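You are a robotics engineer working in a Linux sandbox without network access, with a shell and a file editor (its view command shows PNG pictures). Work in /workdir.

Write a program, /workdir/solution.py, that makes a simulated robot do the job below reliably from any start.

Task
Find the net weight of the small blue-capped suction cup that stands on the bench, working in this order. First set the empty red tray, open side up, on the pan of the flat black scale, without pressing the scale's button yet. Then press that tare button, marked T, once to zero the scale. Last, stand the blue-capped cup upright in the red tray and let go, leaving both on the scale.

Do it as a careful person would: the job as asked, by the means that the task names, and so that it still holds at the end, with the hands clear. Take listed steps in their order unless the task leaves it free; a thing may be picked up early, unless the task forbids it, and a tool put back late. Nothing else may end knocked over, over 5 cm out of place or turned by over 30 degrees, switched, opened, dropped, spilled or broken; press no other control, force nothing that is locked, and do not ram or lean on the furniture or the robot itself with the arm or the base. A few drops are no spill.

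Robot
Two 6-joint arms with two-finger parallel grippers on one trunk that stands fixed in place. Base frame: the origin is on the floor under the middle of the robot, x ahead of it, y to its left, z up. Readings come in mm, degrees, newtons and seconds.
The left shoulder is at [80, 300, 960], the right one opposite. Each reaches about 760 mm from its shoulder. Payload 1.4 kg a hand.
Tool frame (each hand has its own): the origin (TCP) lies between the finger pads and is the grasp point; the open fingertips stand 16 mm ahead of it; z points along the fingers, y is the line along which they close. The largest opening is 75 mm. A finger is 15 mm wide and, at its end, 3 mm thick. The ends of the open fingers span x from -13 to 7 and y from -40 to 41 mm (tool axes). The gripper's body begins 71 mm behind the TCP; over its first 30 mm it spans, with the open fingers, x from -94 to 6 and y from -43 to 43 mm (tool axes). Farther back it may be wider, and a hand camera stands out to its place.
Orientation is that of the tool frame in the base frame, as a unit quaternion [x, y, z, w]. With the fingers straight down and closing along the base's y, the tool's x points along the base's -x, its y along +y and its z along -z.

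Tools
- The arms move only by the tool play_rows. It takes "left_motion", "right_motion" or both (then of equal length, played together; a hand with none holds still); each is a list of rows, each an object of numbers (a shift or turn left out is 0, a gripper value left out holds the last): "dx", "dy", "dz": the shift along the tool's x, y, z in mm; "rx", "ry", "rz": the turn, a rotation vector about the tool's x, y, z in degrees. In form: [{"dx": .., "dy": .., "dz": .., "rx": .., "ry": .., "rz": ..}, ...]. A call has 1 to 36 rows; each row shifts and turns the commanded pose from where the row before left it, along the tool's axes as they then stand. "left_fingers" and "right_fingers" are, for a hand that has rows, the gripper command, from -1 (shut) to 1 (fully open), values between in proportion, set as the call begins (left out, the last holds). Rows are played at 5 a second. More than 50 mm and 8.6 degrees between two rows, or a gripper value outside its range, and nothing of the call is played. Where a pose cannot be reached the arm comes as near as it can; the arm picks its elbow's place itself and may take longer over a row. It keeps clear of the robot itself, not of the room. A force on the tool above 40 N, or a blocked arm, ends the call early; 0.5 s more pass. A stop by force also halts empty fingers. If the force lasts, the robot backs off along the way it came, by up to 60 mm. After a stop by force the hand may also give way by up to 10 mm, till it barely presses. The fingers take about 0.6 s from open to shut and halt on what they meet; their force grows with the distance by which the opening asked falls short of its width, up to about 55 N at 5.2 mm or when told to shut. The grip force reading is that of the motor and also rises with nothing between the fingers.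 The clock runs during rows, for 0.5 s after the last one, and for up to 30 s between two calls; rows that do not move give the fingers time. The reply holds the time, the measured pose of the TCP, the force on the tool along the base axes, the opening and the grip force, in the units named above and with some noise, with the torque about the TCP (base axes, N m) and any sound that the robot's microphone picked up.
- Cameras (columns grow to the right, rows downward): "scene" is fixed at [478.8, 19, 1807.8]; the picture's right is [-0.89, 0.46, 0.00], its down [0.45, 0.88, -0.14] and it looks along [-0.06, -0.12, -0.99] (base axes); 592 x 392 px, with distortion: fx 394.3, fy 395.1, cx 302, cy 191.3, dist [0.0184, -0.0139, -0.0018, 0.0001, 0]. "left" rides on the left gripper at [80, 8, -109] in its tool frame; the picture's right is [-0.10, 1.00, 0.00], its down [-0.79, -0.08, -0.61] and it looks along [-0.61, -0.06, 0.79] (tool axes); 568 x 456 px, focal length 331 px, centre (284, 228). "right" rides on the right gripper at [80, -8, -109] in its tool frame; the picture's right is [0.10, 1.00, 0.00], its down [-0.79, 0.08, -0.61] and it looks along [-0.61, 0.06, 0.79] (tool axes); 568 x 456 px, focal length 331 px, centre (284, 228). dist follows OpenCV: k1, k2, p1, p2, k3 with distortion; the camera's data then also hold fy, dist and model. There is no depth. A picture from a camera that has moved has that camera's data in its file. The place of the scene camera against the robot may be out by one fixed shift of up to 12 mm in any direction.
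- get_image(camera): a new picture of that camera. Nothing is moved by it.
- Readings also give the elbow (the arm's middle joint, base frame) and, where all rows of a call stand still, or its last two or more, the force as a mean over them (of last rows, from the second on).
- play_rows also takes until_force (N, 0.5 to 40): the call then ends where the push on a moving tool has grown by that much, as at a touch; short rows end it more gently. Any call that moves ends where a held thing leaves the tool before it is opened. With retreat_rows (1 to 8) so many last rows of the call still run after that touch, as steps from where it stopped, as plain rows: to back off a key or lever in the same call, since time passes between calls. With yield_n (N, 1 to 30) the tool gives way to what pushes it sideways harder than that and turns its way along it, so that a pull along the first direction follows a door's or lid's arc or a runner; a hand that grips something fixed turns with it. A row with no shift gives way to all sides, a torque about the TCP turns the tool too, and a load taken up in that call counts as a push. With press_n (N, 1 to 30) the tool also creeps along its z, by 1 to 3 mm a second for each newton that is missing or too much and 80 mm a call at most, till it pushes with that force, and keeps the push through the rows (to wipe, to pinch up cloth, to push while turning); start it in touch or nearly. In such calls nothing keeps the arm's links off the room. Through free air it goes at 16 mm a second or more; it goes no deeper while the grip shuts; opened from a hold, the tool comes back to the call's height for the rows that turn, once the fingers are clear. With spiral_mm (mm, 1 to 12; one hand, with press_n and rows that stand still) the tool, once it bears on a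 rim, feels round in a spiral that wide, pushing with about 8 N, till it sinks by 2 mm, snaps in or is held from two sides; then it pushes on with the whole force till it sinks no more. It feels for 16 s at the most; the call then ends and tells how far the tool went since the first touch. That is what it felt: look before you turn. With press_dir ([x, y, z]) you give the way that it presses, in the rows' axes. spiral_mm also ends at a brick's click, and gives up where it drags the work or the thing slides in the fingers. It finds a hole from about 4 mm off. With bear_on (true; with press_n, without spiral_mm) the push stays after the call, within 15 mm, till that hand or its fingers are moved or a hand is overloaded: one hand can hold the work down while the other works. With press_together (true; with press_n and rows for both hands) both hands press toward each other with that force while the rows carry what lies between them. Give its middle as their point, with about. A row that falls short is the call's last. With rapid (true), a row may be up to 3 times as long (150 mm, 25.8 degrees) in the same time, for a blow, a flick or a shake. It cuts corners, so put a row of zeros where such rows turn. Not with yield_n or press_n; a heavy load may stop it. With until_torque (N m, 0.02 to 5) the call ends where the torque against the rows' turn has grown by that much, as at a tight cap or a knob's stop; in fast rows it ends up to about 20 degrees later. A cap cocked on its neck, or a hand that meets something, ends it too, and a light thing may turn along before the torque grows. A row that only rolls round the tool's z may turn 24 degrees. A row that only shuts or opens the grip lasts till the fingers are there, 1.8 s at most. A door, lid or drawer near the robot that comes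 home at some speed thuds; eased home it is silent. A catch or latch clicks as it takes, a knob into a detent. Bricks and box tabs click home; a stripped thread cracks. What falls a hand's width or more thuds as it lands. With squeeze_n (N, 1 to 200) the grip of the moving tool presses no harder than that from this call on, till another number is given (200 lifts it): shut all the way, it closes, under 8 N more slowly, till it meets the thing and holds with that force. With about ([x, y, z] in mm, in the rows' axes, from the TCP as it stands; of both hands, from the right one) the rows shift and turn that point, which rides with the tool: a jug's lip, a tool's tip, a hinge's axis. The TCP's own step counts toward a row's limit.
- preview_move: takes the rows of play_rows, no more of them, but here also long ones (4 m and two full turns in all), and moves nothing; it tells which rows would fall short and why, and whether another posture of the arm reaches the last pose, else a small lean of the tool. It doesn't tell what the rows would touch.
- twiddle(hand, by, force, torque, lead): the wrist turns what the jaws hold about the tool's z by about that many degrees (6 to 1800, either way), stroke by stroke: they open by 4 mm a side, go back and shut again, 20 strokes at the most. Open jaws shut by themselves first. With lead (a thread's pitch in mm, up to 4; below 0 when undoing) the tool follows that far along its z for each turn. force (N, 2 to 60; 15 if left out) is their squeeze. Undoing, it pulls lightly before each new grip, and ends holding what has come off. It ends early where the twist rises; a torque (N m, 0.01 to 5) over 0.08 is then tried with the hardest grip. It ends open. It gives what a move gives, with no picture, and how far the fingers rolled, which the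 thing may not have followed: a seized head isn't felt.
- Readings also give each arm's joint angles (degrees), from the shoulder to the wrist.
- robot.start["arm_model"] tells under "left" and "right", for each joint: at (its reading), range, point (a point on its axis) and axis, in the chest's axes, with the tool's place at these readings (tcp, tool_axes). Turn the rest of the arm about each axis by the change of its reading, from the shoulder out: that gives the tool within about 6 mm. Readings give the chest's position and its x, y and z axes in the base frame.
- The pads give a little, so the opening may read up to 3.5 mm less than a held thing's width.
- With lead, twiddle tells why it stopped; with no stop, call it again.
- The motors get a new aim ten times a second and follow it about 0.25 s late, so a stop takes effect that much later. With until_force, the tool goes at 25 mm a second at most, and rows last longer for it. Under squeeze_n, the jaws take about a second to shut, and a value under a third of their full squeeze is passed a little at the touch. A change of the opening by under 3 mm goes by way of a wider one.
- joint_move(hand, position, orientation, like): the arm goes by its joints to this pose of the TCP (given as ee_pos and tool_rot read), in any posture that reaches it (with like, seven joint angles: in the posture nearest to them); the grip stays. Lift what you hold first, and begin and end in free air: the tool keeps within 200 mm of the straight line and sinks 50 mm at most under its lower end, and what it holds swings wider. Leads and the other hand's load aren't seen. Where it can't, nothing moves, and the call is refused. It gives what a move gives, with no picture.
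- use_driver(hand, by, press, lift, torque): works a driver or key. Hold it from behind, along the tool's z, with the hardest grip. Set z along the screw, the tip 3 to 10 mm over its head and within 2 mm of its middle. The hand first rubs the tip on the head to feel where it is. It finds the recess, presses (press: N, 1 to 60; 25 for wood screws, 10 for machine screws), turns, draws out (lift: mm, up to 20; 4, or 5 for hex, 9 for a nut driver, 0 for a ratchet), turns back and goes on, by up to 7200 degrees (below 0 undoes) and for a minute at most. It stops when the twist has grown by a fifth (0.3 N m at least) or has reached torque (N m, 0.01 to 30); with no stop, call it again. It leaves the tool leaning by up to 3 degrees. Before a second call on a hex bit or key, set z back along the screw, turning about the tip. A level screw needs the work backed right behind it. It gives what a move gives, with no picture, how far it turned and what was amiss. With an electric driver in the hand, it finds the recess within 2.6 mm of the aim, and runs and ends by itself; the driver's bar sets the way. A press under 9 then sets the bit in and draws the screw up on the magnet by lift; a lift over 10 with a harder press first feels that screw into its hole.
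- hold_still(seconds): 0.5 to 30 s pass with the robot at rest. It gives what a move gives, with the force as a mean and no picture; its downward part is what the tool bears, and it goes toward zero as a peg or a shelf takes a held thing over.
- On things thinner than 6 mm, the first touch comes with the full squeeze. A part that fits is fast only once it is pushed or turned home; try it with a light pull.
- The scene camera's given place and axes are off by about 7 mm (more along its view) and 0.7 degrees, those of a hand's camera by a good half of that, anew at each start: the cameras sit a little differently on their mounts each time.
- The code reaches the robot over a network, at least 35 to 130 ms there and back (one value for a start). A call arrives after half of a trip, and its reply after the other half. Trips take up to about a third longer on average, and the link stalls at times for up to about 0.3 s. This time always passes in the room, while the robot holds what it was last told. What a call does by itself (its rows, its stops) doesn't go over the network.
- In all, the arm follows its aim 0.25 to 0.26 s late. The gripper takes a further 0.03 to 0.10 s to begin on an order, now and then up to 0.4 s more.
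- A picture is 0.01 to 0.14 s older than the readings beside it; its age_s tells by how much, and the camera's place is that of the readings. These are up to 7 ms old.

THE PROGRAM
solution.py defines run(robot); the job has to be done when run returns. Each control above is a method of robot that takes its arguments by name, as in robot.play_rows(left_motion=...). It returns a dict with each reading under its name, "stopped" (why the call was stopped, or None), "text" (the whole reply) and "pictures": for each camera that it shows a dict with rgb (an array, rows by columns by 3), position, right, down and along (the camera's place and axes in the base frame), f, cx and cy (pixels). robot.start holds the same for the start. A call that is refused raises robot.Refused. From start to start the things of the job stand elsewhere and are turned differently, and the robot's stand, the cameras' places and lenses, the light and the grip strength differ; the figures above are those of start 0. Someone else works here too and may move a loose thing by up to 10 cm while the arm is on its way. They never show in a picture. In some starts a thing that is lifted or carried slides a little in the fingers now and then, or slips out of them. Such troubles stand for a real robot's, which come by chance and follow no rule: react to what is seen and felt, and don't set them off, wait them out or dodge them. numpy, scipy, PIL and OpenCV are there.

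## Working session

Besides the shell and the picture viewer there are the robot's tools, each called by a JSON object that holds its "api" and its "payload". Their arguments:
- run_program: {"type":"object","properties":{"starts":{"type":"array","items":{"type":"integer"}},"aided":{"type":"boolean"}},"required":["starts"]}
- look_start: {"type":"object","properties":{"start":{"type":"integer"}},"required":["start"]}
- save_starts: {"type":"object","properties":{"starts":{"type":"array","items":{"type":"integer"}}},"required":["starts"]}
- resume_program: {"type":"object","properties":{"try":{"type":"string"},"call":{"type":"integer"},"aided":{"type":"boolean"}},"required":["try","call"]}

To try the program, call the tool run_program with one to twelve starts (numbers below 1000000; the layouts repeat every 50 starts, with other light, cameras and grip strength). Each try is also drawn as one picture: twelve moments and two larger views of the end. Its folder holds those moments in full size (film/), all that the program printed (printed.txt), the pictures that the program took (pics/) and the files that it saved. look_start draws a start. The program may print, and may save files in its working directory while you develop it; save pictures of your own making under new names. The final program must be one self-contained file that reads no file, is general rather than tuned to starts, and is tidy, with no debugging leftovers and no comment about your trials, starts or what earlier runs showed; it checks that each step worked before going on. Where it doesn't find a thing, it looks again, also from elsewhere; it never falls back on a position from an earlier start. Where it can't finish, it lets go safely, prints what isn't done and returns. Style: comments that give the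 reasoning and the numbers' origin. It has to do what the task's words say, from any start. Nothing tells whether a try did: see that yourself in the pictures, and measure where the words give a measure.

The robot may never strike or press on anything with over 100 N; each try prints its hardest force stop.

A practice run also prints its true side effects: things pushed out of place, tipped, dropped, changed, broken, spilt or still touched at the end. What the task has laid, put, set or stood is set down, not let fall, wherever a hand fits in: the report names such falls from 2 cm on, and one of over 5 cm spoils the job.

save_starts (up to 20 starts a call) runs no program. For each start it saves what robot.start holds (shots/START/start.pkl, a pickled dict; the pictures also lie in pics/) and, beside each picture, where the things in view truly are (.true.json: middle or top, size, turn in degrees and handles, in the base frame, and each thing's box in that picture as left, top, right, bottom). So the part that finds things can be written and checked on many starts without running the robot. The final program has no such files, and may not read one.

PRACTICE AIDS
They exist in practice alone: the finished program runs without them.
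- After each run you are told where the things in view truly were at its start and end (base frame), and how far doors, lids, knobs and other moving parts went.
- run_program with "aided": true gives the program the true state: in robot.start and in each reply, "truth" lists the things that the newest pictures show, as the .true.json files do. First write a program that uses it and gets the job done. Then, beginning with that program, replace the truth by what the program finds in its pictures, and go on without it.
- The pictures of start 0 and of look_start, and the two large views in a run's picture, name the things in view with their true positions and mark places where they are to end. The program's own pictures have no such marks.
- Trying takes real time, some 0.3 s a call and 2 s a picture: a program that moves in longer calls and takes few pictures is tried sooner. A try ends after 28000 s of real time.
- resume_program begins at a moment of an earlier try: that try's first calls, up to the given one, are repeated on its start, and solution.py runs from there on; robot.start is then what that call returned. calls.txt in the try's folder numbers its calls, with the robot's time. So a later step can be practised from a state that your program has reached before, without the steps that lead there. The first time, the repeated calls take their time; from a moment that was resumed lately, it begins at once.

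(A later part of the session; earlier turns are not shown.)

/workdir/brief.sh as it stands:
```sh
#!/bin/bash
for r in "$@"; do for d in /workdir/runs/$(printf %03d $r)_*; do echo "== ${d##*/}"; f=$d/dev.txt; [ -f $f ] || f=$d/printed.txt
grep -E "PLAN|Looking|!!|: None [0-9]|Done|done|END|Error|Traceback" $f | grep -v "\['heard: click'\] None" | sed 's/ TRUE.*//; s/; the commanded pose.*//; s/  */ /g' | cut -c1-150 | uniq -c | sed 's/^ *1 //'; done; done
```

{"api": "run_program", "payload": {"starts": [62,63,64,65,66,67,68,69,70,71,72,73]}}

```text
start 62: the program ran to its end; ended at 127 s after 73 calls; force stops 0; side effects: none; picture: runs/017_start62/film.png
truly, at the start (base frame, mm): red hold tray middle [639.0, -141.0, 834.0], turned -66.0 degrees; check scale pan top [548.0, -361.0, 838.0], turned -90.0 degrees; check scale tare button middle [444.0, -416.0, 839.0], slid to -0.0 (shut 0.0, open 2.0); blue-capped suction cup middle [556.0, 13.0, 841.0], turned 13.0 degrees; red hold tray top [639.0, -141.0, 824.0], turned -66.0 degrees; check scale middle [530.0, -361.0, 829.0], turned -90.0 degrees; spares drawer middle [562.0, -182.0, 701.0], slid to 0.0 (shut 0.0, open 340.0)
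truly, at the end (base frame, mm): red hold tray middle [555.0, -362.0, 852.0], turned 1.0 degrees; check scale pan top [548.0, -361.0, 838.0], turned -90.0 degrees; check scale tare button middle [444.0, -416.0, 839.0], slid to -0.0 (shut 0.0, open 2.0); blue-capped suction cup middle [557.0, -360.0, 863.0], turned -32.0 degrees; red hold tray top [555.0, -362.0, 842.0], turned 1.0 degrees; check scale middle [530.0, -361.0, 829.0], turned -90.0 degrees
truly, parts that move: check scale tare button slides from 0 (shut) to 2 (open) mm: -0 at the start, -0 to 2 on the way, -0 at the end; spares drawer slides from 0 (shut) to 340 (open) mm: 0 at the start, 0 to 0 on the way, 0 at the end; tool drawer slides from 0 (shut) to 340 (open) mm: 0 at the start, 0 to 0 on the way, 0 at the end
Done. The cup's net weight is 16 g.
END calls 73 time 127.4

start 63: the program ran to its end; ended at 213 s after 116 calls; force stops 0; side effects: none; picture: runs/017_start63/film.png
truly, at the start (base frame, mm): red hold tray middle [623.0, 89.0, 834.0], turned -94.0 degrees; check scale pan top [548.0, -116.0, 838.0], turned -90.0 degrees; check scale tare button middle [444.0, -171.0, 839.0], slid to -0.0 (shut 0.0, open 2.0); blue-capped suction cup middle [419.0, 277.0, 841.0], turned -5.0 degrees; red hold tray top [623.0, 89.0, 824.0], turned -94.0 degrees; check scale middle [530.0, -116.0, 829.0], turned -90.0 degrees; spares drawer middle [562.0, -182.0, 701.0], slid to 0.0 (shut 0.0, open 340.0)
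truly, at the end (base frame, mm): red hold tray middle [554.0, -121.0, 852.0], turned -175.0 degrees; check scale pan top [548.0, -116.0, 838.0], turned -90.0 degrees; check scale tare button middle [444.0, -171.0, 839.0], slid to -0.0 (shut 0.0, open 2.0); blue-capped suction cup middle [554.0, -119.0, 863.0], turned -58.0 degrees; red hold tray top [554.0, -121.0, 842.0], turned -175.0 degrees
truly, parts that move: check scale tare button slides from 0 (shut) to 2 (open) mm: -0 at the start, -0 to 2 on the way, -0 at the end; spares drawer slides from 0 (shut) to 340 (open) mm: 0 at the start, 0 to 0 on the way, 0 at the end
Done. The cup's net weight is 16 g.
END calls 116 time 213.3

start 64: the program ran to its end; ended at 199 s after 110 calls; force stops 0; side effects: none; picture: runs/017_start64/film.png
truly, at the start (base frame, mm): red hold tray middle [494.0, 56.0, 834.0], turned -102.0 degrees; check scale pan top [548.0, -138.0, 838.0], turned -90.0 degrees; check scale tare button middle [444.0, -193.0, 839.0], slid to -0.0 (shut 0.0, open 2.0); blue-capped suction cup middle [549.0, 314.0, 841.0], turned 102.0 degrees; red hold tray top [494.0, 56.0, 824.0], turned -102.0 degrees; check scale middle [530.0, -138.0, 829.0], turned -90.0 degrees; spares drawer middle [562.0, -182.0, 701.0], slid to 0.0 (shut 0.0, open 340.0)
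truly, at the end (base frame, mm): red hold tray middle [553.0, -141.0, 852.0], turned -175.0 degrees; check scale pan top [548.0, -138.0, 838.0], turned -90.0 degrees; check scale tare button middle [444.0, -193.0, 839.0], slid to -0.0 (shut 0.0, open 2.0); blue-capped suction cup middle [554.0, -136.0, 863.0], turned 59.0 degrees; red hold tray top [553.0, -141.0, 842.0], turned -175.0 degrees
truly, parts that move: check scale tare button slides from 0 (shut) to 2 (open) mm: -0 at the start, -0 to 2 on the way, -0 at the end; spares drawer slides from 0 (shut) to 340 (open) mm: 0 at the start, 0 to 0 on the way, 0 at the end; emergency stop slides from 0 (shut) to 8 (open) mm: 0 at the start, 0 to 0 on the way, 0 at the end; belt stop button slides from 0 (shut) to 4 (open) mm: -0 at the start, -0 to -0 on the way, -0 at the end; belt start button slides from 0 (shut) to 4 (open) mm: -0 at the start, -0 to -0 on the way, -0 at the end; count reset button slides from 0 (shut) to 4 (open) mm: -0 at the start, -0 to -0 on the way, -0 at the end
Done. The cup's net weight is 16 g.
END calls 110 time 199.4

start 65: the program ran to its end; ended at 131 s after 78 calls; force stops 0; side effects: none; picture: runs/017_start65/film.png
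truly, at the start (base frame, mm): red hold tray middle [483.0, -76.0, 834.0], turned 87.0 degrees; check scale pan top [498.0, -388.0, 838.0], turned -90.0 degrees; check scale tare button middle [394.0, -443.0, 839.0], slid to -0.0 (shut 0.0, open 2.0); blue-capped suction cup middle [482.0, 62.0, 841.0], turned -167.0 degrees; red hold tray top [483.0, -76.0, 824.0], turned 87.0 degrees; check scale middle [480.0, -388.0, 829.0], turned -90.0 degrees; spares drawer middle [512.0, -182.0, 701.0], slid to 0.0 (shut 0.0, open 340.0)
truly, at the end (base frame, mm): red hold tray middle [500.0, -388.0, 852.0], turned 1.0 degrees; check scale pan top [498.0, -388.0, 838.0], turned -90.0 degrees; check scale tare button middle [394.0, -443.0, 839.0], slid to -0.0 (shut 0.0, open 2.0); blue-capped suction cup middle [499.0, -386.0, 863.0], turned 133.0 degrees; red hold tray top [500.0, -388.0, 842.0], turned 1.0 degrees; check scale middle [480.0, -388.0, 829.0], turned -90.0 degrees; tool drawer middle [512.0, -612.0, 701.0], slid to 0.0 (shut 0.0, open 340.0)
truly, parts that move: check scale tare button slides from 0 (shut) to 2 (open) mm: -0 at the start, -0 to 2 on the way, -0 at the end; spares drawer slides from 0 (shut) to 340 (open) mm: 0 at the start, 0 to 0 on the way, 0 at the end; tool drawer slides from 0 (shut) to 340 (open) mm: 0 at the start, 0 to 0 on the way, 0 at the end
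Done. The cup's net weight is 16 g.
END calls 78 time 131.3

start 66: the program ran to its end; ended at 211 s after 116 calls; force stops 0; side effects: none; picture: runs/017_start66/film.png
truly, at the start (base frame, mm): red hold tray middle [581.0, -15.0, 834.0], turned 87.0 degrees; check scale pan top [548.0, -208.0, 838.0], turned -90.0 degrees; check scale tare button middle [444.0, -263.0, 839.0], slid to -0.0 (shut 0.0, open 2.0); blue-capped suction cup middle [608.0, 178.0, 841.0], turned -21.0 degrees; red hold tray top [581.0, -15.0, 824.0], turned 87.0 degrees; check scale middle [530.0, -208.0, 829.0], turned -90.0 degrees; spares drawer middle [562.0, -132.0, 701.0], slid to 0.0 (shut 0.0, open 340.0)
truly, at the end (base frame, mm): red hold tray middle [551.0, -208.0, 852.0], turned 5.0 degrees; check scale pan top [548.0, -208.0, 838.0], turned -90.0 degrees; check scale tare button middle [444.0, -263.0, 839.0], slid to -0.0 (shut 0.0, open 2.0); blue-capped suction cup middle [554.0, -204.0, 863.0], turned -65.0 degrees; red hold tray top [551.0, -208.0, 842.0], turned 5.0 degrees
truly, parts that move: check scale tare button slides from 0 (shut) to 2 (open) mm: -0 at the start, -0 to 2 on the way, -0 at the end; spares drawer slides from 0 (shut) to 340 (open) mm: 0 at the start, 0 to 0 on the way, 0 at the end; tool drawer slides from 0 (shut) to 340 (open) mm: 0 at the start, 0 to 0 on the way, 0 at the end
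Done. The cup's net weight is 16 g.
END calls 116 time 211.4

start 67: the program ran to its end; ended at 188 s after 100 calls; force stops 0; side effects: none; picture: runs/017_start67/film.png
truly, at the start (base frame, mm): red hold tray middle [618.0, 4.0, 834.0], turned -162.0 degrees; check scale pan top [548.0, -314.0, 838.0], turned -90.0 degrees; check scale tare button middle [444.0, -369.0, 839.0], slid to -0.0 (shut 0.0, open 2.0); blue-capped suction cup middle [420.0, 63.0, 841.0], turned -169.0 degrees; red hold tray top [618.0, 4.0, 824.0], turned -162.0 degrees; check scale middle [530.0, -314.0, 829.0], turned -90.0 degrees; spares drawer middle [562.0, -132.0, 701.0], slid to 0.0 (shut 0.0, open 340.0)
truly, at the end (base frame, mm): red hold tray middle [556.0, -317.0, 852.0], turned -180.0 degrees; check scale pan top [548.0, -314.0, 838.0], turned -90.0 degrees; check scale tare button middle [444.0, -369.0, 839.0], slid to -0.0 (shut 0.0, open 2.0); blue-capped suction cup middle [558.0, -313.0, 863.0], turned 147.0 degrees; red hold tray top [556.0, -317.0, 842.0], turned -180.0 degrees; check scale middle [530.0, -314.0, 829.0], turned -90.0 degrees
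truly, parts that move: check scale tare button slides from 0 (shut) to 2 (open) mm: -0 at the start, -0 to 2 on the way, -0 at the end; spares drawer slides from 0 (shut) to 340 (open) mm: 0 at the start, 0 to 0 on the way, 0 at the end; tool drawer slides from 0 (shut) to 340 (open) mm: 0 at the start, 0 to 0 on the way, 0 at the end
Done. The cup's net weight is 16 g.
END calls 100 time 187.7

start 68: the program ran to its end; ended at 170 s after 94 calls; force stops 0; side effects: none; picture: runs/017_start68/film.png
truly, at the start (base frame, mm): red hold tray middle [585.0, 95.0, 834.0], turned 160.0 degrees; check scale pan top [509.0, -200.0, 838.0], turned -90.0 degrees; check scale tare button middle [405.0, -255.0, 839.0], slid to -0.0 (shut 0.0, open 2.0); blue-capped suction cup middle [408.0, 226.0, 841.0], turned 105.0 degrees; red hold tray top [585.0, 95.0, 824.0], turned 160.0 degrees; check scale middle [491.0, -200.0, 829.0], turned -90.0 degrees; spares drawer middle [562.0, -182.0, 701.0], slid to 0.0 (shut 0.0, open 340.0)
truly, at the end (base frame, mm): red hold tray middle [513.0, -203.0, 852.0], turned -180.0 degrees; check scale pan top [509.0, -200.0, 838.0], turned -90.0 degrees; check scale tare button middle [405.0, -255.0, 839.0], slid to -0.0 (shut 0.0, open 2.0); blue-capped suction cup middle [510.0, -203.0, 863.0], turned 61.0 degrees; red hold tray top [513.0, -203.0, 842.0], turned -180.0 degrees
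truly, parts that move: check scale tare button slides from 0 (shut) to 2 (open) mm: -0 at the start, -0 to 2 on the way, -0 at the end; spares drawer slides from 0 (shut) to 340 (open) mm: 0 at the start, 0 to 0 on the way, 0 at the end; tool drawer slides from 0 (shut) to 340 (open) mm: 0 at the start, 0 to 0 on the way, 0 at the end
Done. The cup's net weight is 16 g.
END calls 94 time 170.2

start 69: the program ran to its end; ended at 202 s after 111 calls; force stops 0; side effects: none; picture: runs/017_start69/film.png
truly, at the start (base frame, mm): red hold tray middle [654.0, 8.0, 834.0], turned -54.0 degrees; check scale pan top [548.0, -245.0, 838.0], turned -90.0 degrees; check scale tare button middle [444.0, -300.0, 839.0], slid to -0.0 (shut 0.0, open 2.0); blue-capped suction cup middle [410.0, 220.0, 841.0], turned -114.0 degrees; red hold tray top [654.0, 8.0, 824.0], turned -54.0 degrees; check scale middle [530.0, -245.0, 829.0], turned -90.0 degrees; spares drawer middle [562.0, -182.0, 701.0], slid to 0.0 (shut 0.0, open 340.0)
truly, at the end (base frame, mm): red hold tray middle [553.0, -249.0, 852.0], turned 1.0 degrees; check scale pan top [548.0, -245.0, 838.0], turned -90.0 degrees; check scale tare button middle [444.0, -300.0, 839.0], slid to -0.0 (shut 0.0, open 2.0); blue-capped suction cup middle [555.0, -248.0, 863.0], turned -160.0 degrees; red hold tray top [553.0, -249.0, 842.0], turned 1.0 degrees; check scale middle [530.0, -245.0, 829.0], turned -90.0 degrees
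truly, parts that move: check scale tare button slides from 0 (shut) to 2 (open) mm: -0 at the start, -0 to 2 on the way, -0 at the end; spares drawer slides from 0 (shut) to 340 (open) mm: 0 at the start, 0 to 0 on the way, 0 at the end; tool drawer slides from 0 (shut) to 340 (open) mm: 0 at the start, 0 to 0 on the way, 0 at the end
Done. The cup's net weight is 16 g.
END calls 111 time 202.0

start 70: the program ran to its end; ended at 222 s after 121 calls; force stops 0; side effects: none; picture: runs/017_start70/film.png
truly, at the start (base frame, mm): red hold tray middle [504.0, -70.0, 834.0], turned -27.0 degrees; check scale pan top [548.0, -289.0, 838.0], turned -90.0 degrees; check scale tare button middle [444.0, -344.0, 839.0], slid to -0.0 (shut 0.0, open 2.0); blue-capped suction cup middle [487.0, 227.0, 841.0], turned -74.0 degrees; red hold tray top [504.0, -70.0, 824.0], turned -27.0 degrees; check scale middle [530.0, -289.0, 829.0], turned -90.0 degrees; spares drawer middle [562.0, -182.0, 701.0], slid to 0.0 (shut 0.0, open 340.0)
truly, at the end (base frame, mm): red hold tray middle [555.0, -291.0, 852.0], turned 0.0 degrees; check scale pan top [548.0, -289.0, 838.0], turned -90.0 degrees; check scale tare button middle [444.0, -344.0, 839.0], slid to -0.0 (shut 0.0, open 2.0); blue-capped suction cup middle [557.0, -289.0, 863.0], turned -131.0 degrees; red hold tray top [555.0, -291.0, 842.0], turned 0.0 degrees; check scale middle [530.0, -289.0, 829.0], turned -90.0 degrees
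truly, parts that move: check scale tare button slides from 0 (shut) to 2 (open) mm: -0 at the start, -0 to 2 on the way, -0 at the end; spares drawer slides from 0 (shut) to 340 (open) mm: 0 at the start, 0 to 0 on the way, 0 at the end; tool drawer slides from 0 (shut) to 340 (open) mm: 0 at the start, 0 to 0 on the way, 0 at the end; emergency stop slides from 0 (shut) to 8 (open) mm: 0 at the start, 0 to 0 on the way, 0 at the end
Done. The cup's net weight is 16 g.
END calls 121 time 221.7

start 71: the program ran to its end; ended at 213 s after 112 calls; force stops 0; side effects: none; picture: runs/017_start71/film.png
truly, at the start (base frame, mm): red hold tray middle [442.0, 18.0, 834.0], turned 0.0 degrees; check scale pan top [548.0, -212.0, 838.0], turned -90.0 degrees; check scale tare button middle [444.0, -267.0, 839.0], slid to -0.0 (shut 0.0, open 2.0); blue-capped suction cup middle [501.0, 171.0, 841.0], turned -170.0 degrees; red hold tray top [442.0, 18.0, 824.0], turned 0.0 degrees; check scale middle [530.0, -212.0, 829.0], turned -90.0 degrees; spares drawer middle [562.0, -232.0, 701.0], slid to 0.0 (shut 0.0, open 340.0)
truly, at the end (base frame, mm): red hold tray middle [558.0, -215.0, 852.0], turned 0.0 degrees; check scale pan top [548.0, -212.0, 838.0], turned -90.0 degrees; check scale tare button middle [444.0, -267.0, 839.0], slid to -0.0 (shut 0.0, open 2.0); blue-capped suction cup middle [561.0, -209.0, 863.0], turned 145.0 degrees; red hold tray top [558.0, -215.0, 842.0], turned 0.0 degrees
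truly, parts that move: check scale tare button slides from 0 (shut) to 2 (open) mm: -0 at the start, -0 to 2 on the way, -0 at the end; spares drawer slides from 0 (shut) to 340 (open) mm: 0 at the start, 0 to 0 on the way, 0 at the end; emergency stop slides from 0 (shut) to 8 (open) mm: 0 at the start, 0 to 0 on the way, 0 at the end; belt stop button slides from 0 (shut) to 4 (open) mm: -0 at the start, -0 to -0 on the way, -0 at the end
Done. The cup's net weight is 16 g.
END calls 112 time 212.8

start 72: the program ran to its end; ended at 151 s after 76 calls; force stops 0; side effects: none; picture: runs/017_start72/film.png
truly, at the start (base frame, mm): red hold tray middle [476.0, 259.0, 834.0], turned 91.0 degrees; check scale pan top [548.0, 9.0, 838.0], turned -90.0 degrees; check scale tare button middle [444.0, -46.0, 839.0], slid to -0.0 (shut 0.0, open 2.0); blue-capped suction cup middle [449.0, 468.0, 841.0], turned -11.0 degrees; red hold tray top [476.0, 259.0, 824.0], turned 91.0 degrees; spares drawer middle [562.0, -132.0, 701.0], slid to 0.0 (shut 0.0, open 340.0); check scale middle [530.0, 9.0, 829.0], turned -90.0 degrees; tool drawer middle [562.0, -562.0, 701.0], slid to 0.0 (shut 0.0, open 340.0); weed killer sachet middle [705.0, -540.0, 823.0], turned 13.0 degrees
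truly, at the end (base frame, mm): red hold tray middle [563.0, 8.0, 852.0], turned 5.0 degrees; check scale pan top [548.0, 9.0, 838.0], turned -90.0 degrees; check scale tare button middle [444.0, -46.0, 839.0], slid to -0.0 (shut 0.0, open 2.0); blue-capped suction cup middle [566.0, 9.0, 863.0], turned -51.0 degrees; red hold tray top [563.0, 8.0, 842.0], turned 5.0 degrees
truly, parts that move: check scale tare button slides from 0 (shut) to 2 (open) mm: -0 at the start, -0 to 2 on the way, -0 at the end; spares drawer slides from 0 (shut) to 340 (open) mm: 0 at the start, 0 to 0 on the way, 0 at the end; tool drawer slides from 0 (shut) to 340 (open) mm: 0 at the start, 0 to 0 on the way, 0 at the end; emergency stop slides from 0 (shut) to 8 (open) mm: 0 at the start, 0 to 0 on the way, 0 at the end; belt stop button slides from 0 (shut) to 4 (open) mm: -0 at the start, -0 to -0 on the way, -0 at the end; count reset button slides from 0 (shut) to 4 (open) mm: -0 at the start, -0 to -0 on the way, -0 at the end
Done. The cup's net weight is 16 g.
END calls 76 time 150.5

start 73: the program ran to its end; ended at 234 s after 125 calls; force stops 0; side effects: none; picture: runs/017_start73/film.png
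truly, at the start (base frame, mm): red hold tray middle [666.0, 30.0, 834.0], turned 30.0 degrees; check scale pan top [548.0, -194.0, 838.0], turned -90.0 degrees; check scale tare button middle [444.0, -249.0, 839.0], slid to -0.0 (shut 0.0, open 2.0); blue-capped suction cup middle [533.0, 221.0, 841.0], turned 101.0 degrees; red hold tray top [666.0, 30.0, 824.0], turned 30.0 degrees; check scale middle [530.0, -194.0, 829.0], turned -90.0 degrees; spares drawer middle [562.0, 18.0, 701.0], slid to 0.0 (shut 0.0, open 340.0)
truly, at the end (base frame, mm): red hold tray middle [553.0, -195.0, 852.0], turned 5.0 degrees; check scale pan top [548.0, -194.0, 838.0], turned -90.0 degrees; check scale tare button middle [444.0, -249.0, 839.0], slid to -0.0 (shut 0.0, open 2.0); blue-capped suction cup middle [555.0, -189.0, 863.0], turned 61.0 degrees; red hold tray top [553.0, -195.0, 842.0], turned 5.0 degrees
truly, parts that move: check scale tare button slides from 0 (shut) to 2 (open) mm: -0 at the start, -0 to 2 on the way, -0 at the end; spares drawer slides from 0 (shut) to 340 (open) mm: 0 at the start, 0 to 0 on the way, 0 at the end; tool drawer slides from 0 (shut) to 340 (open) mm: 0 at the start, 0 to 0 on the way, 0 at the end
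Done. The cup's net weight is 16 g.
END calls 125 time 234.2
```

```bash
cd /workdir && ./brief.sh 17 | grep -v -E "^Done|^END"
```

```text
== 017_start62
PLAN tray right grip [ 0. 96.5 24. ] yaw180.0 tilt26.2 end [ 553.9 -360.7 838. ] yaw179.8 tilt0.0 2.4s
PLAN cup right grip [ 0. 0. 23.] yaw30.0 tilt35.0 end [ 556.2 -362.1 842. ] yaw-44.8 tilt0.0 2.0s
== 017_start63
PLAN tray right grip [ 0. 96.5 24. ] yaw0.0 tilt40.7 end [ 547.1 -117.1 838. ] yaw4.8 tilt0.0 2.9s
PLAN cup left grip [ 0. 0. 23.] yaw0.0 tilt20.0 end [440. 50. 820.] yaw-30.0 tilt0.0 1.1s
Looking again: the cup is not where it was seen before.
PLAN cup left grip [ 0. 0. 23.] yaw-15.0 tilt20.0 end [440. 50. 820.] yaw-30.0 tilt0.0 1.4s
PLAN cup right grip [ 0. 0. 23.] yaw45.0 tilt20.0 end [ 547.4 -122. 842. ] yaw-24.7 tilt0.0 2.0s
== 017_start64
PLAN tray left grip [-66.5 0. 24. ] yaw-90.0 tilt40.7 end [ 542.3 -139.5 838. ] yaw5.1 tilt0.0 1.4s
PLAN cup left grip [ 0. 0. 23.] yaw0.0 tilt20.0 end [440. 50. 820.] yaw-30.0 tilt0.0 1.0s
Looking again: the cup is not where it was seen before.
PLAN cup left grip [ 0. 0. 23.] yaw0.0 tilt20.0 end [440. 50. 820.] yaw-30.0 tilt0.0 1.0s
PLAN cup right grip [ 0. 0. 23.] yaw30.0 tilt20.0 end [ 542.8 -141.8 842. ] yaw-9.5 tilt0.0 1.9s
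== 017_start65
PLAN tray right grip [ 0. 96.5 24. ] yaw0.0 tilt21.5 end [ 497.3 -387.2 838. ] yaw-0.5 tilt0.0 3.1s
PLAN cup right grip [ 0. 0. 23.] yaw45.0 tilt30.0 end [ 496.7 -387.3 842. ] yaw-59.6 tilt0.0 2.1s
== 017_start66
PLAN tray right grip [ 0. 96.5 24. ] yaw0.0 tilt26.2 end [ 549.1 -204.2 838. ] yaw4.8 tilt0.0 1.7s
PLAN cup left grip [ 0. 0. 23.] yaw-15.0 tilt30.0 end [480. -50. 820.] yaw-30.0 tilt0.0 1.0s
PLAN cup right grip [ 0. 0. 23.] yaw30.0 tilt20.0 end [ 548.5 -203.1 842. ] yaw-10.0 tilt0.0 2.4s
 [75] rough_cup: None 0.0s
 [75] close_cup: None 0.1s
Looking again: the hand camera does not find the cup.
PLAN cup right grip [ 0. 0. 23.] yaw30.0 tilt30.0 end [ 548.5 -203.1 842. ] yaw-10.0 tilt0.0 2.1s
== 017_start67
PLAN tray right grip [-22. -96.5 24. ] yaw-0.0 tilt40.7 end [ 558.3 -308.7 838. ] yaw-0.1 tilt0.0 4.9s
 !! 22 [] stopped in row 9 (right hand): the held thing left the tool
Looking again: stopped in row 9 (right hand): the held thing left the tool
PLAN tray right grip [ -0. -96.5 24. ] yaw-0.0 tilt40.7 end [ 558.3 -308.7 838. ] yaw-0.1 tilt0.0 4.6s
Looking again: the tray is not where it was seen before.
PLAN tray right grip [ -0. -96.5 24. ] yaw-0.0 tilt31.0 end [ 558.3 -308.7 838. ] yaw-0.1 tilt0.0 4.7s
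PLAN cup right grip [ 0. 0. 23.] yaw45.0 tilt20.0 end [ 563.1 -312.2 842. ] yaw-44.6 tilt0.0 2.9s
== 017_start68
PLAN tray right grip [ 0. 96.5 24. ] yaw180.0 tilt35.8 end [ 515.3 -199. 838. ] yaw-179.6 tilt0.0 1.9s
 !! 21 [] stopped in row 10 (right hand): the held thing left the tool
Looking again: stopped in row 10 (right hand): the held thing left the tool
PLAN tray right grip [ 0. 96.5 24. ] yaw180.0 tilt26.2 end [ 515.2 -199. 838. ] yaw-179.6 tilt0.0 1.9s
PLAN cup right grip [ 0. 0. 23.] yaw60.0 tilt40.0 end [ 515.9 -201.6 842. ] yaw-44.1 tilt0.0 1.7s
== 017_start69
PLAN tray left grip [ 0. 96.5 24. ] yaw180.0 tilt40.7 end [550. -10. 820.] yaw150.0 tilt0.0 1.7s
 !! 22 [] stopped in row 9 (left hand): the held thing left the tool
Looking again: stopped in row 9 (left hand): the held thing left the tool
PLAN tray right grip [ 0. 96.5 24. ] yaw180.0 tilt35.8 end [ 552.9 -240.5 838. ] yaw-180.0 tilt0.0 2.3s
PLAN cup left grip [ 0. 0. 23.] yaw-15.0 tilt20.0 end [440. -50. 820.] yaw-30.0 tilt0.0 2.2s
PLAN cup right grip [ 0. 0. 23.] yaw30.0 tilt20.0 end [ 554.3 -243.2 842. ] yaw-14.0 tilt0.0 2.5s
== 017_start70
PLAN tray right grip [ 0. 96.5 24. ] yaw180.0 tilt21.5 end [ 554.5 -284.3 838. ] yaw-179.7 tilt0.0 3.6s
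Looking again: the tray is not where it was seen before.
PLAN tray right grip [ 0. 96.5 24. ] yaw180.0 tilt21.5 end [ 554.5 -284.4 838. ] yaw-179.7 tilt0.0 3.0s
 !! 31 [] stopped in row 12 (right hand): the held thing left the tool
Looking again: stopped in row 12 (right hand): the held thing left the tool
PLAN tray right grip [ 0. 96.5 24. ] yaw180.0 tilt21.5 end [ 554.5 -284.2 838. ] yaw-179.7 tilt0.0 3.4s
PLAN cup left grip [ 0. 0. 23.] yaw0.0 tilt20.0 end [480. 0. 820.] yaw-30.0 tilt0.0 1.4s
PLAN cup right grip [ 0. 0. 23.] yaw30.0 tilt20.0 end [ 557. -286.4 842. ] yaw-29.6 tilt0.0 2.4s
== 017_start71
PLAN tray right grip [ -0. -96.5 24. ] yaw-0.0 tilt21.5 end [ 542.4 -215.1 838. ] yaw0.3 tilt0.0 2.6s
PLAN cup right grip [ 0. 0. 23.] yaw45.0 tilt40.0 end [ 547.5 -217.5 842. ] yaw-28.9 tilt0.0 1.9s
Looking again: the cup is not where it was seen before.
PLAN cup left grip [ 0. 0. 23.] yaw-15.0 tilt25.0 end [480. -50. 820.] yaw-30.0 tilt0.0 1.2s
PLAN cup right grip [ 0. 0. 23.] yaw30.0 tilt20.0 end [ 547.5 -217.5 842. ] yaw-13.9 tilt0.0 2.5s
== 017_start72
PLAN tray left grip [-66.5 0. 24. ] yaw-90.0 tilt21.5 end [534.3 13. 838. ] yaw5.1 tilt0.0 2.2s
PLAN cup left grip [ 0. 0. 23.] yaw15.0 tilt30.0 end [543.6 13.4 842. ] yaw-40.0 tilt0.0 1.0s
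== 017_start73
PLAN tray left grip [ 0. 96.5 24. ] yaw0.0 tilt40.7 end [550. 50. 820.] yaw0.0 tilt0.0 1.3s
Looking again: the tray is not where it was seen before.
PLAN tray left grip [-66.5 0. 24. ] yaw-90.0 tilt31.0 end [525. 50. 820.] yaw60.0 tilt0.0 1.2s
PLAN tray right grip [ 0. 96.5 24. ] yaw0.0 tilt26.2 end [ 556.6 -191.5 838. ] yaw5.0 tilt0.0 1.3s
PLAN cup left grip [ 0. 0. 23.] yaw0.0 tilt20.0 end [480. 0. 820.] yaw-30.0 tilt0.0 1.1s
PLAN cup right grip [ 0. 0. 23.] yaw30.0 tilt20.0 end [ 556.6 -191.7 842. ] yaw-10.3 tilt0.0 2.1s
```

```bash
cd /workdir && for s in 67 68 69 70; do echo == $s; grep -B7 -A7 "!!.*left the tool" runs/017_start$s/dev.txt | cut -c1-190; done
```

```text
== 67
  calib right [-0.  -0.   0.  -0.2 -0.4 -1.3 -4.4  0.3 -0.6]
     [17] fingers 0 -> 2.4 f59.4 at [629.5 -91.8 841.9]
     [18] t34.8 r to [629.5 -91.8 869.9] yaw17.3 tilt40.9 err[-0.7  0.1 -7.9] F[-0.2, -0.3, -4.0] w2.4 lw32
     [19] t35.9 r to [629.5 -91.8 869.9] yaw17.3 tilt40.9 err[-0.6  0.7 -6.2] F[10.5, 4.1, -2.6] w2.4 lw32
     [20] t37.1 r to [629.5 -91.8 869.9] yaw17.3 tilt40.9 err[ 0.  -0.2 -4. ] F[6.8, 2.1, -1.9] w2.4 lw32
  [21] close_tray: [622.    7.2 844.1] yaw17.7 tilt1.2 d[0.3 0.2 0.7] 0.1s
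  grip [-22.7 -96.5  23.5] believed tray [623.4   6.9 843.6] yaw19.0 tilt0.9 low 842.3
   !! 22 [] stopped in row 9 (right hand): the held thing left the tool; the commanded pose is now the measured one
     [22] t39.6 r to [ 531.4 -405.4  889. ] yaw-2.0 tilt39.6 err[ 70.  206.6  11.6] F[-4.8, -1.0, 0.0] w0.0 lw127
Looking again: stopped in row 9 (right hand): the held thing left the tool; the commanded pose is now the measured one.
     [23] t41.0 r to [ 601.4 -198.8  940. ] yaw10.5 tilt42.0 err[1.1 0.6 1. ] F[-0.1, -0.4, -3.5] w0.0 lw64
     [24] fingers 75.0 -> 75.2 f0.1 at [ 601.7 -198.   942.5]
     [25] t46.9 r to [ 203.4 -504.8 1000. ] yaw-27.5 tilt10.0 err[1.1 2.3 1.5] F[2.8, -0.9, 0.2] w75.2 lw56
SURVEY [26] t46.9 scale [ 537.3 -308.6  838. ] yaw-0.1 tilt0.0 (1.87) tray [619.3 -26.9 820. ] yaw15.2 tilt0.0 cup [427.7  65.1 820. ] yaw0.0 tilt0.0 shift [-14.1 -10.9  -0. ]
PLAN tray right grip [ -0.  -96.5  24. ] yaw-0.0 tilt40.7 end [ 558.3 -308.7  838. ] yaw-0.1 tilt0.0 4.6s
== 68
     [16] t32.1 r to [555.4   5.  846.7] yaw-20.1 tilt35.9 err[0.4 1.4 0.9] F[-6.3, -5.0, -0.5] w41.9 lw27
  [17] close_tray: [587.3  97.5 824.4] yaw160.2 tilt1.0 d[-1.3  1.4 -0.1] 0.1s
  calib right [ 0.  -0.2  0.  -0.3  0.2 -0.8  0.1  0.1 -0.7]
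     [18] fingers 0 -> 2.4 f50.5 at [556.1   6.7 848.3]
     [19] t36.3 r to [556.1   6.7 876.3] yaw-20.1 tilt36.1 err[ 0.9 -0.4 -3.9] F[1.0, -0.1, -2.9] w2.5 lw18
  [20] close_tray: [590.   99.2 846.6] yaw159.7 tilt0.3 d[-0.6  2.1 -3.1] 0.0s
  grip [-1.4 98.7 25.6] believed tray [587.9  97.1 843.7] yaw160.3 tilt1.1 low 841.8
   !! 21 [] stopped in row 10 (right hand): the held thing left the tool; the commanded pose is now the measured one
     [21] t39.0 r to [ 518.6 -296.3  892.7] yaw-0.1 tilt36.3 err[ 27.6 183.8  10.6] F[-5.1, -1.2, -0.8] w0.1 lw142
Looking again: stopped in row 10 (right hand): the held thing left the tool; the commanded pose is now the measured one.
     [22] t40.6 r to [ 546.2 -112.5  940. ] yaw-12.0 tilt38.5 err[ 1.2  1.7 -4.5] F[-1.3, -0.8, -4.0] w0.1 lw80
     [23] fingers 75.0 -> 75.0 f0.0 at [ 547.1 -110.8  935.5]
     [24] t46.9 r to [ 203.2 -504.8 1000. ] yaw-27.5 tilt10.0 err[0.7 1.3 5.2] F[2.2, 0.1, -0.4] w75.0 lw56
SURVEY [25] t46.9 scale [ 494.2 -199.2  838. ] yaw0.4 tilt0.0 (1.71) tray [573.7  59.7 820. ] yaw164.1 tilt0.0 cup [406.9 223.8 820. ] yaw0.0 tilt0.0 shift [-4.9  1.8 -0. ]
PLAN tray right grip [ 0.  96.5 24. ] yaw180.0 tilt26.2 end [ 515.2 -199.   838. ] yaw-179.6 tilt0.0 1.9s
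== 69
     [17] t31.4 l to [576.3 -57.5 849.7] yaw-54.6 tilt42.1 err[-1.9  0.3 -1.5] F[0.3, 0.0, 2.3] w42.0 lw23
  [18] close_tray: [654.3  -2.1 827. ] yaw125.5 tilt1.6 d[-1.4 -0.2 -0.6] 0.0s
  calib left [ -0.1  -0.1  -0.   -1.2   0.2  -0.6  -5.2 -12.1   0.3]
     [19] fingers 0 -> 2.6 f58.4 at [575.8 -58.4 846.7]
     [20] t36.0 l to [575.8 -58.4 874.7] yaw-54.8 tilt42.2 err[ 0.7  0.4 -2.7] F[-8.6, 5.8, -4.3] w2.6 lw18
  [21] close_tray: [656.9  -2.6 852.5] yaw125.0 tilt1.0 d[0.8 0.  2.8] 0.1s
  grip [ 0.5 97.4 20.6] believed tray [657.   13.  846.3] yaw125.4 tilt0.6 low 845.3
   !! 22 [] stopped in row 9 (left hand): the held thing left the tool; the commanded pose is now the measured one
     [22] t38.6 l to [ 498.9 -109.5  872.9] yaw-30.1 tilt42.3 err[12.   1.3  9.5] F[3.2, -3.3, 1.2] w0.0 lw31
Looking again: stopped in row 9 (left hand): the held thing left the tool; the commanded pose is now the measured one.
     [23] t40.2 l to [ 510.9 -108.2  940. ] yaw-32.8 tilt44.3 err[ 1.   0.2 -5. ] F[-4.3, 4.8, -0.8] w0.0 lw14
     [24] fingers 75.0 -> 74.7 f0.1 at [ 511.7 -108.1  935. ]
     [25] t48.4 l to [ 203.5  504.7 1000. ] yaw27.5 tilt10.0 err[-1.   0.5 -0.4] F[3.2, 1.4, 1.4] w74.7 lw56
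SURVEY [26] t48.4 scale [ 531.9 -240.5  838. ] yaw0.0 tilt0.0 (1.91) tray [624.3   7.9 820. ] yaw131.7 tilt0.0 cup [409.7 227.6 820. ] yaw0.0 tilt0.0 shift [ 0.5  9.9 -0. ]
PLAN tray right grip [ 0.  96.5 24. ] yaw180.0 tilt35.8 end [ 552.9 -240.5  838. ] yaw-180.0 tilt0.0 2.3s
== 70
     [26] t50.0 r to [529.4 -92.2 847.1] yaw-22.3 tilt23.0 err[-1.3 -0.2 -1.8] F[-0.6, -0.5, 0.9] w41.8 lw54
  [27] close_tray: [565.5  -0.7 821.1] yaw157.8 tilt2.5 d[-1.5  3.3  0.5] 0.1s
  calib right [ 0.4 -0.2  0.  -1.  -1.3  4.8 -5.3  1.5 -0.3]
     [28] fingers 0 -> 2.6 f57.3 at [526.9 -91.8 844.9]
     [29] t54.2 r to [526.9 -91.8 872.9] yaw-22.2 tilt22.3 err[-1.5 -1.9 -4.5] F[-4.4, -1.5, -5.3] w2.6 lw46
  [30] close_tray: [563.6  -4.3 842.3] yaw157.7 tilt3.2 d[1.4 1.2 1.7] 0.0s
  grip [ 0.7 98.3 21.5] believed tray [572.   -5.8 843.3] yaw153.4 tilt1.1 low 841.4
   !! 31 [] stopped in row 12 (right hand): the held thing left the tool; the commanded pose is now the measured one
     [31] t57.4 r to [ 553.4 -386.3  888.3] yaw4.8 tilt21.3 err[  3.3 142.    7.9] F[2.6, -0.4, 1.0] w0.0 lw36
Looking again: stopped in row 12 (right hand): the held thing left the tool; the commanded pose is now the measured one.
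     [32] t59.0 r to [ 556.7 -244.3  940. ] yaw-2.2 tilt23.3 err[-2.3  1.1 -4.5] F[-6.6, -0.5, -2.1] w0.0 lw33
     [33] fingers 75.0 -> 74.8 f0.1 at [ 554.8 -243.   938.1]
     [34] t64.7 r to [ 203.3 -504.8 1000. ] yaw-27.5 tilt10.0 err[-0.9  0.2  3.7] F[2.8, -4.3, 2.3] w74.8 lw56
SURVEY [35] t64.7 scale [ 533.5 -284.3  838. ] yaw0.3 tilt0.0 (1.74) tray [575.  -69.6 820. ] yaw163.1 tilt0.0 cup [487.1 234.4 820. ] yaw0.0 tilt0.0 shift [-14.    5.8  -0. ]
PLAN tray right grip [ 0.  96.5 24. ] yaw180.0 tilt21.5 end [ 554.5 -284.2  838. ] yaw-179.7 tilt0.0 3.4s
```

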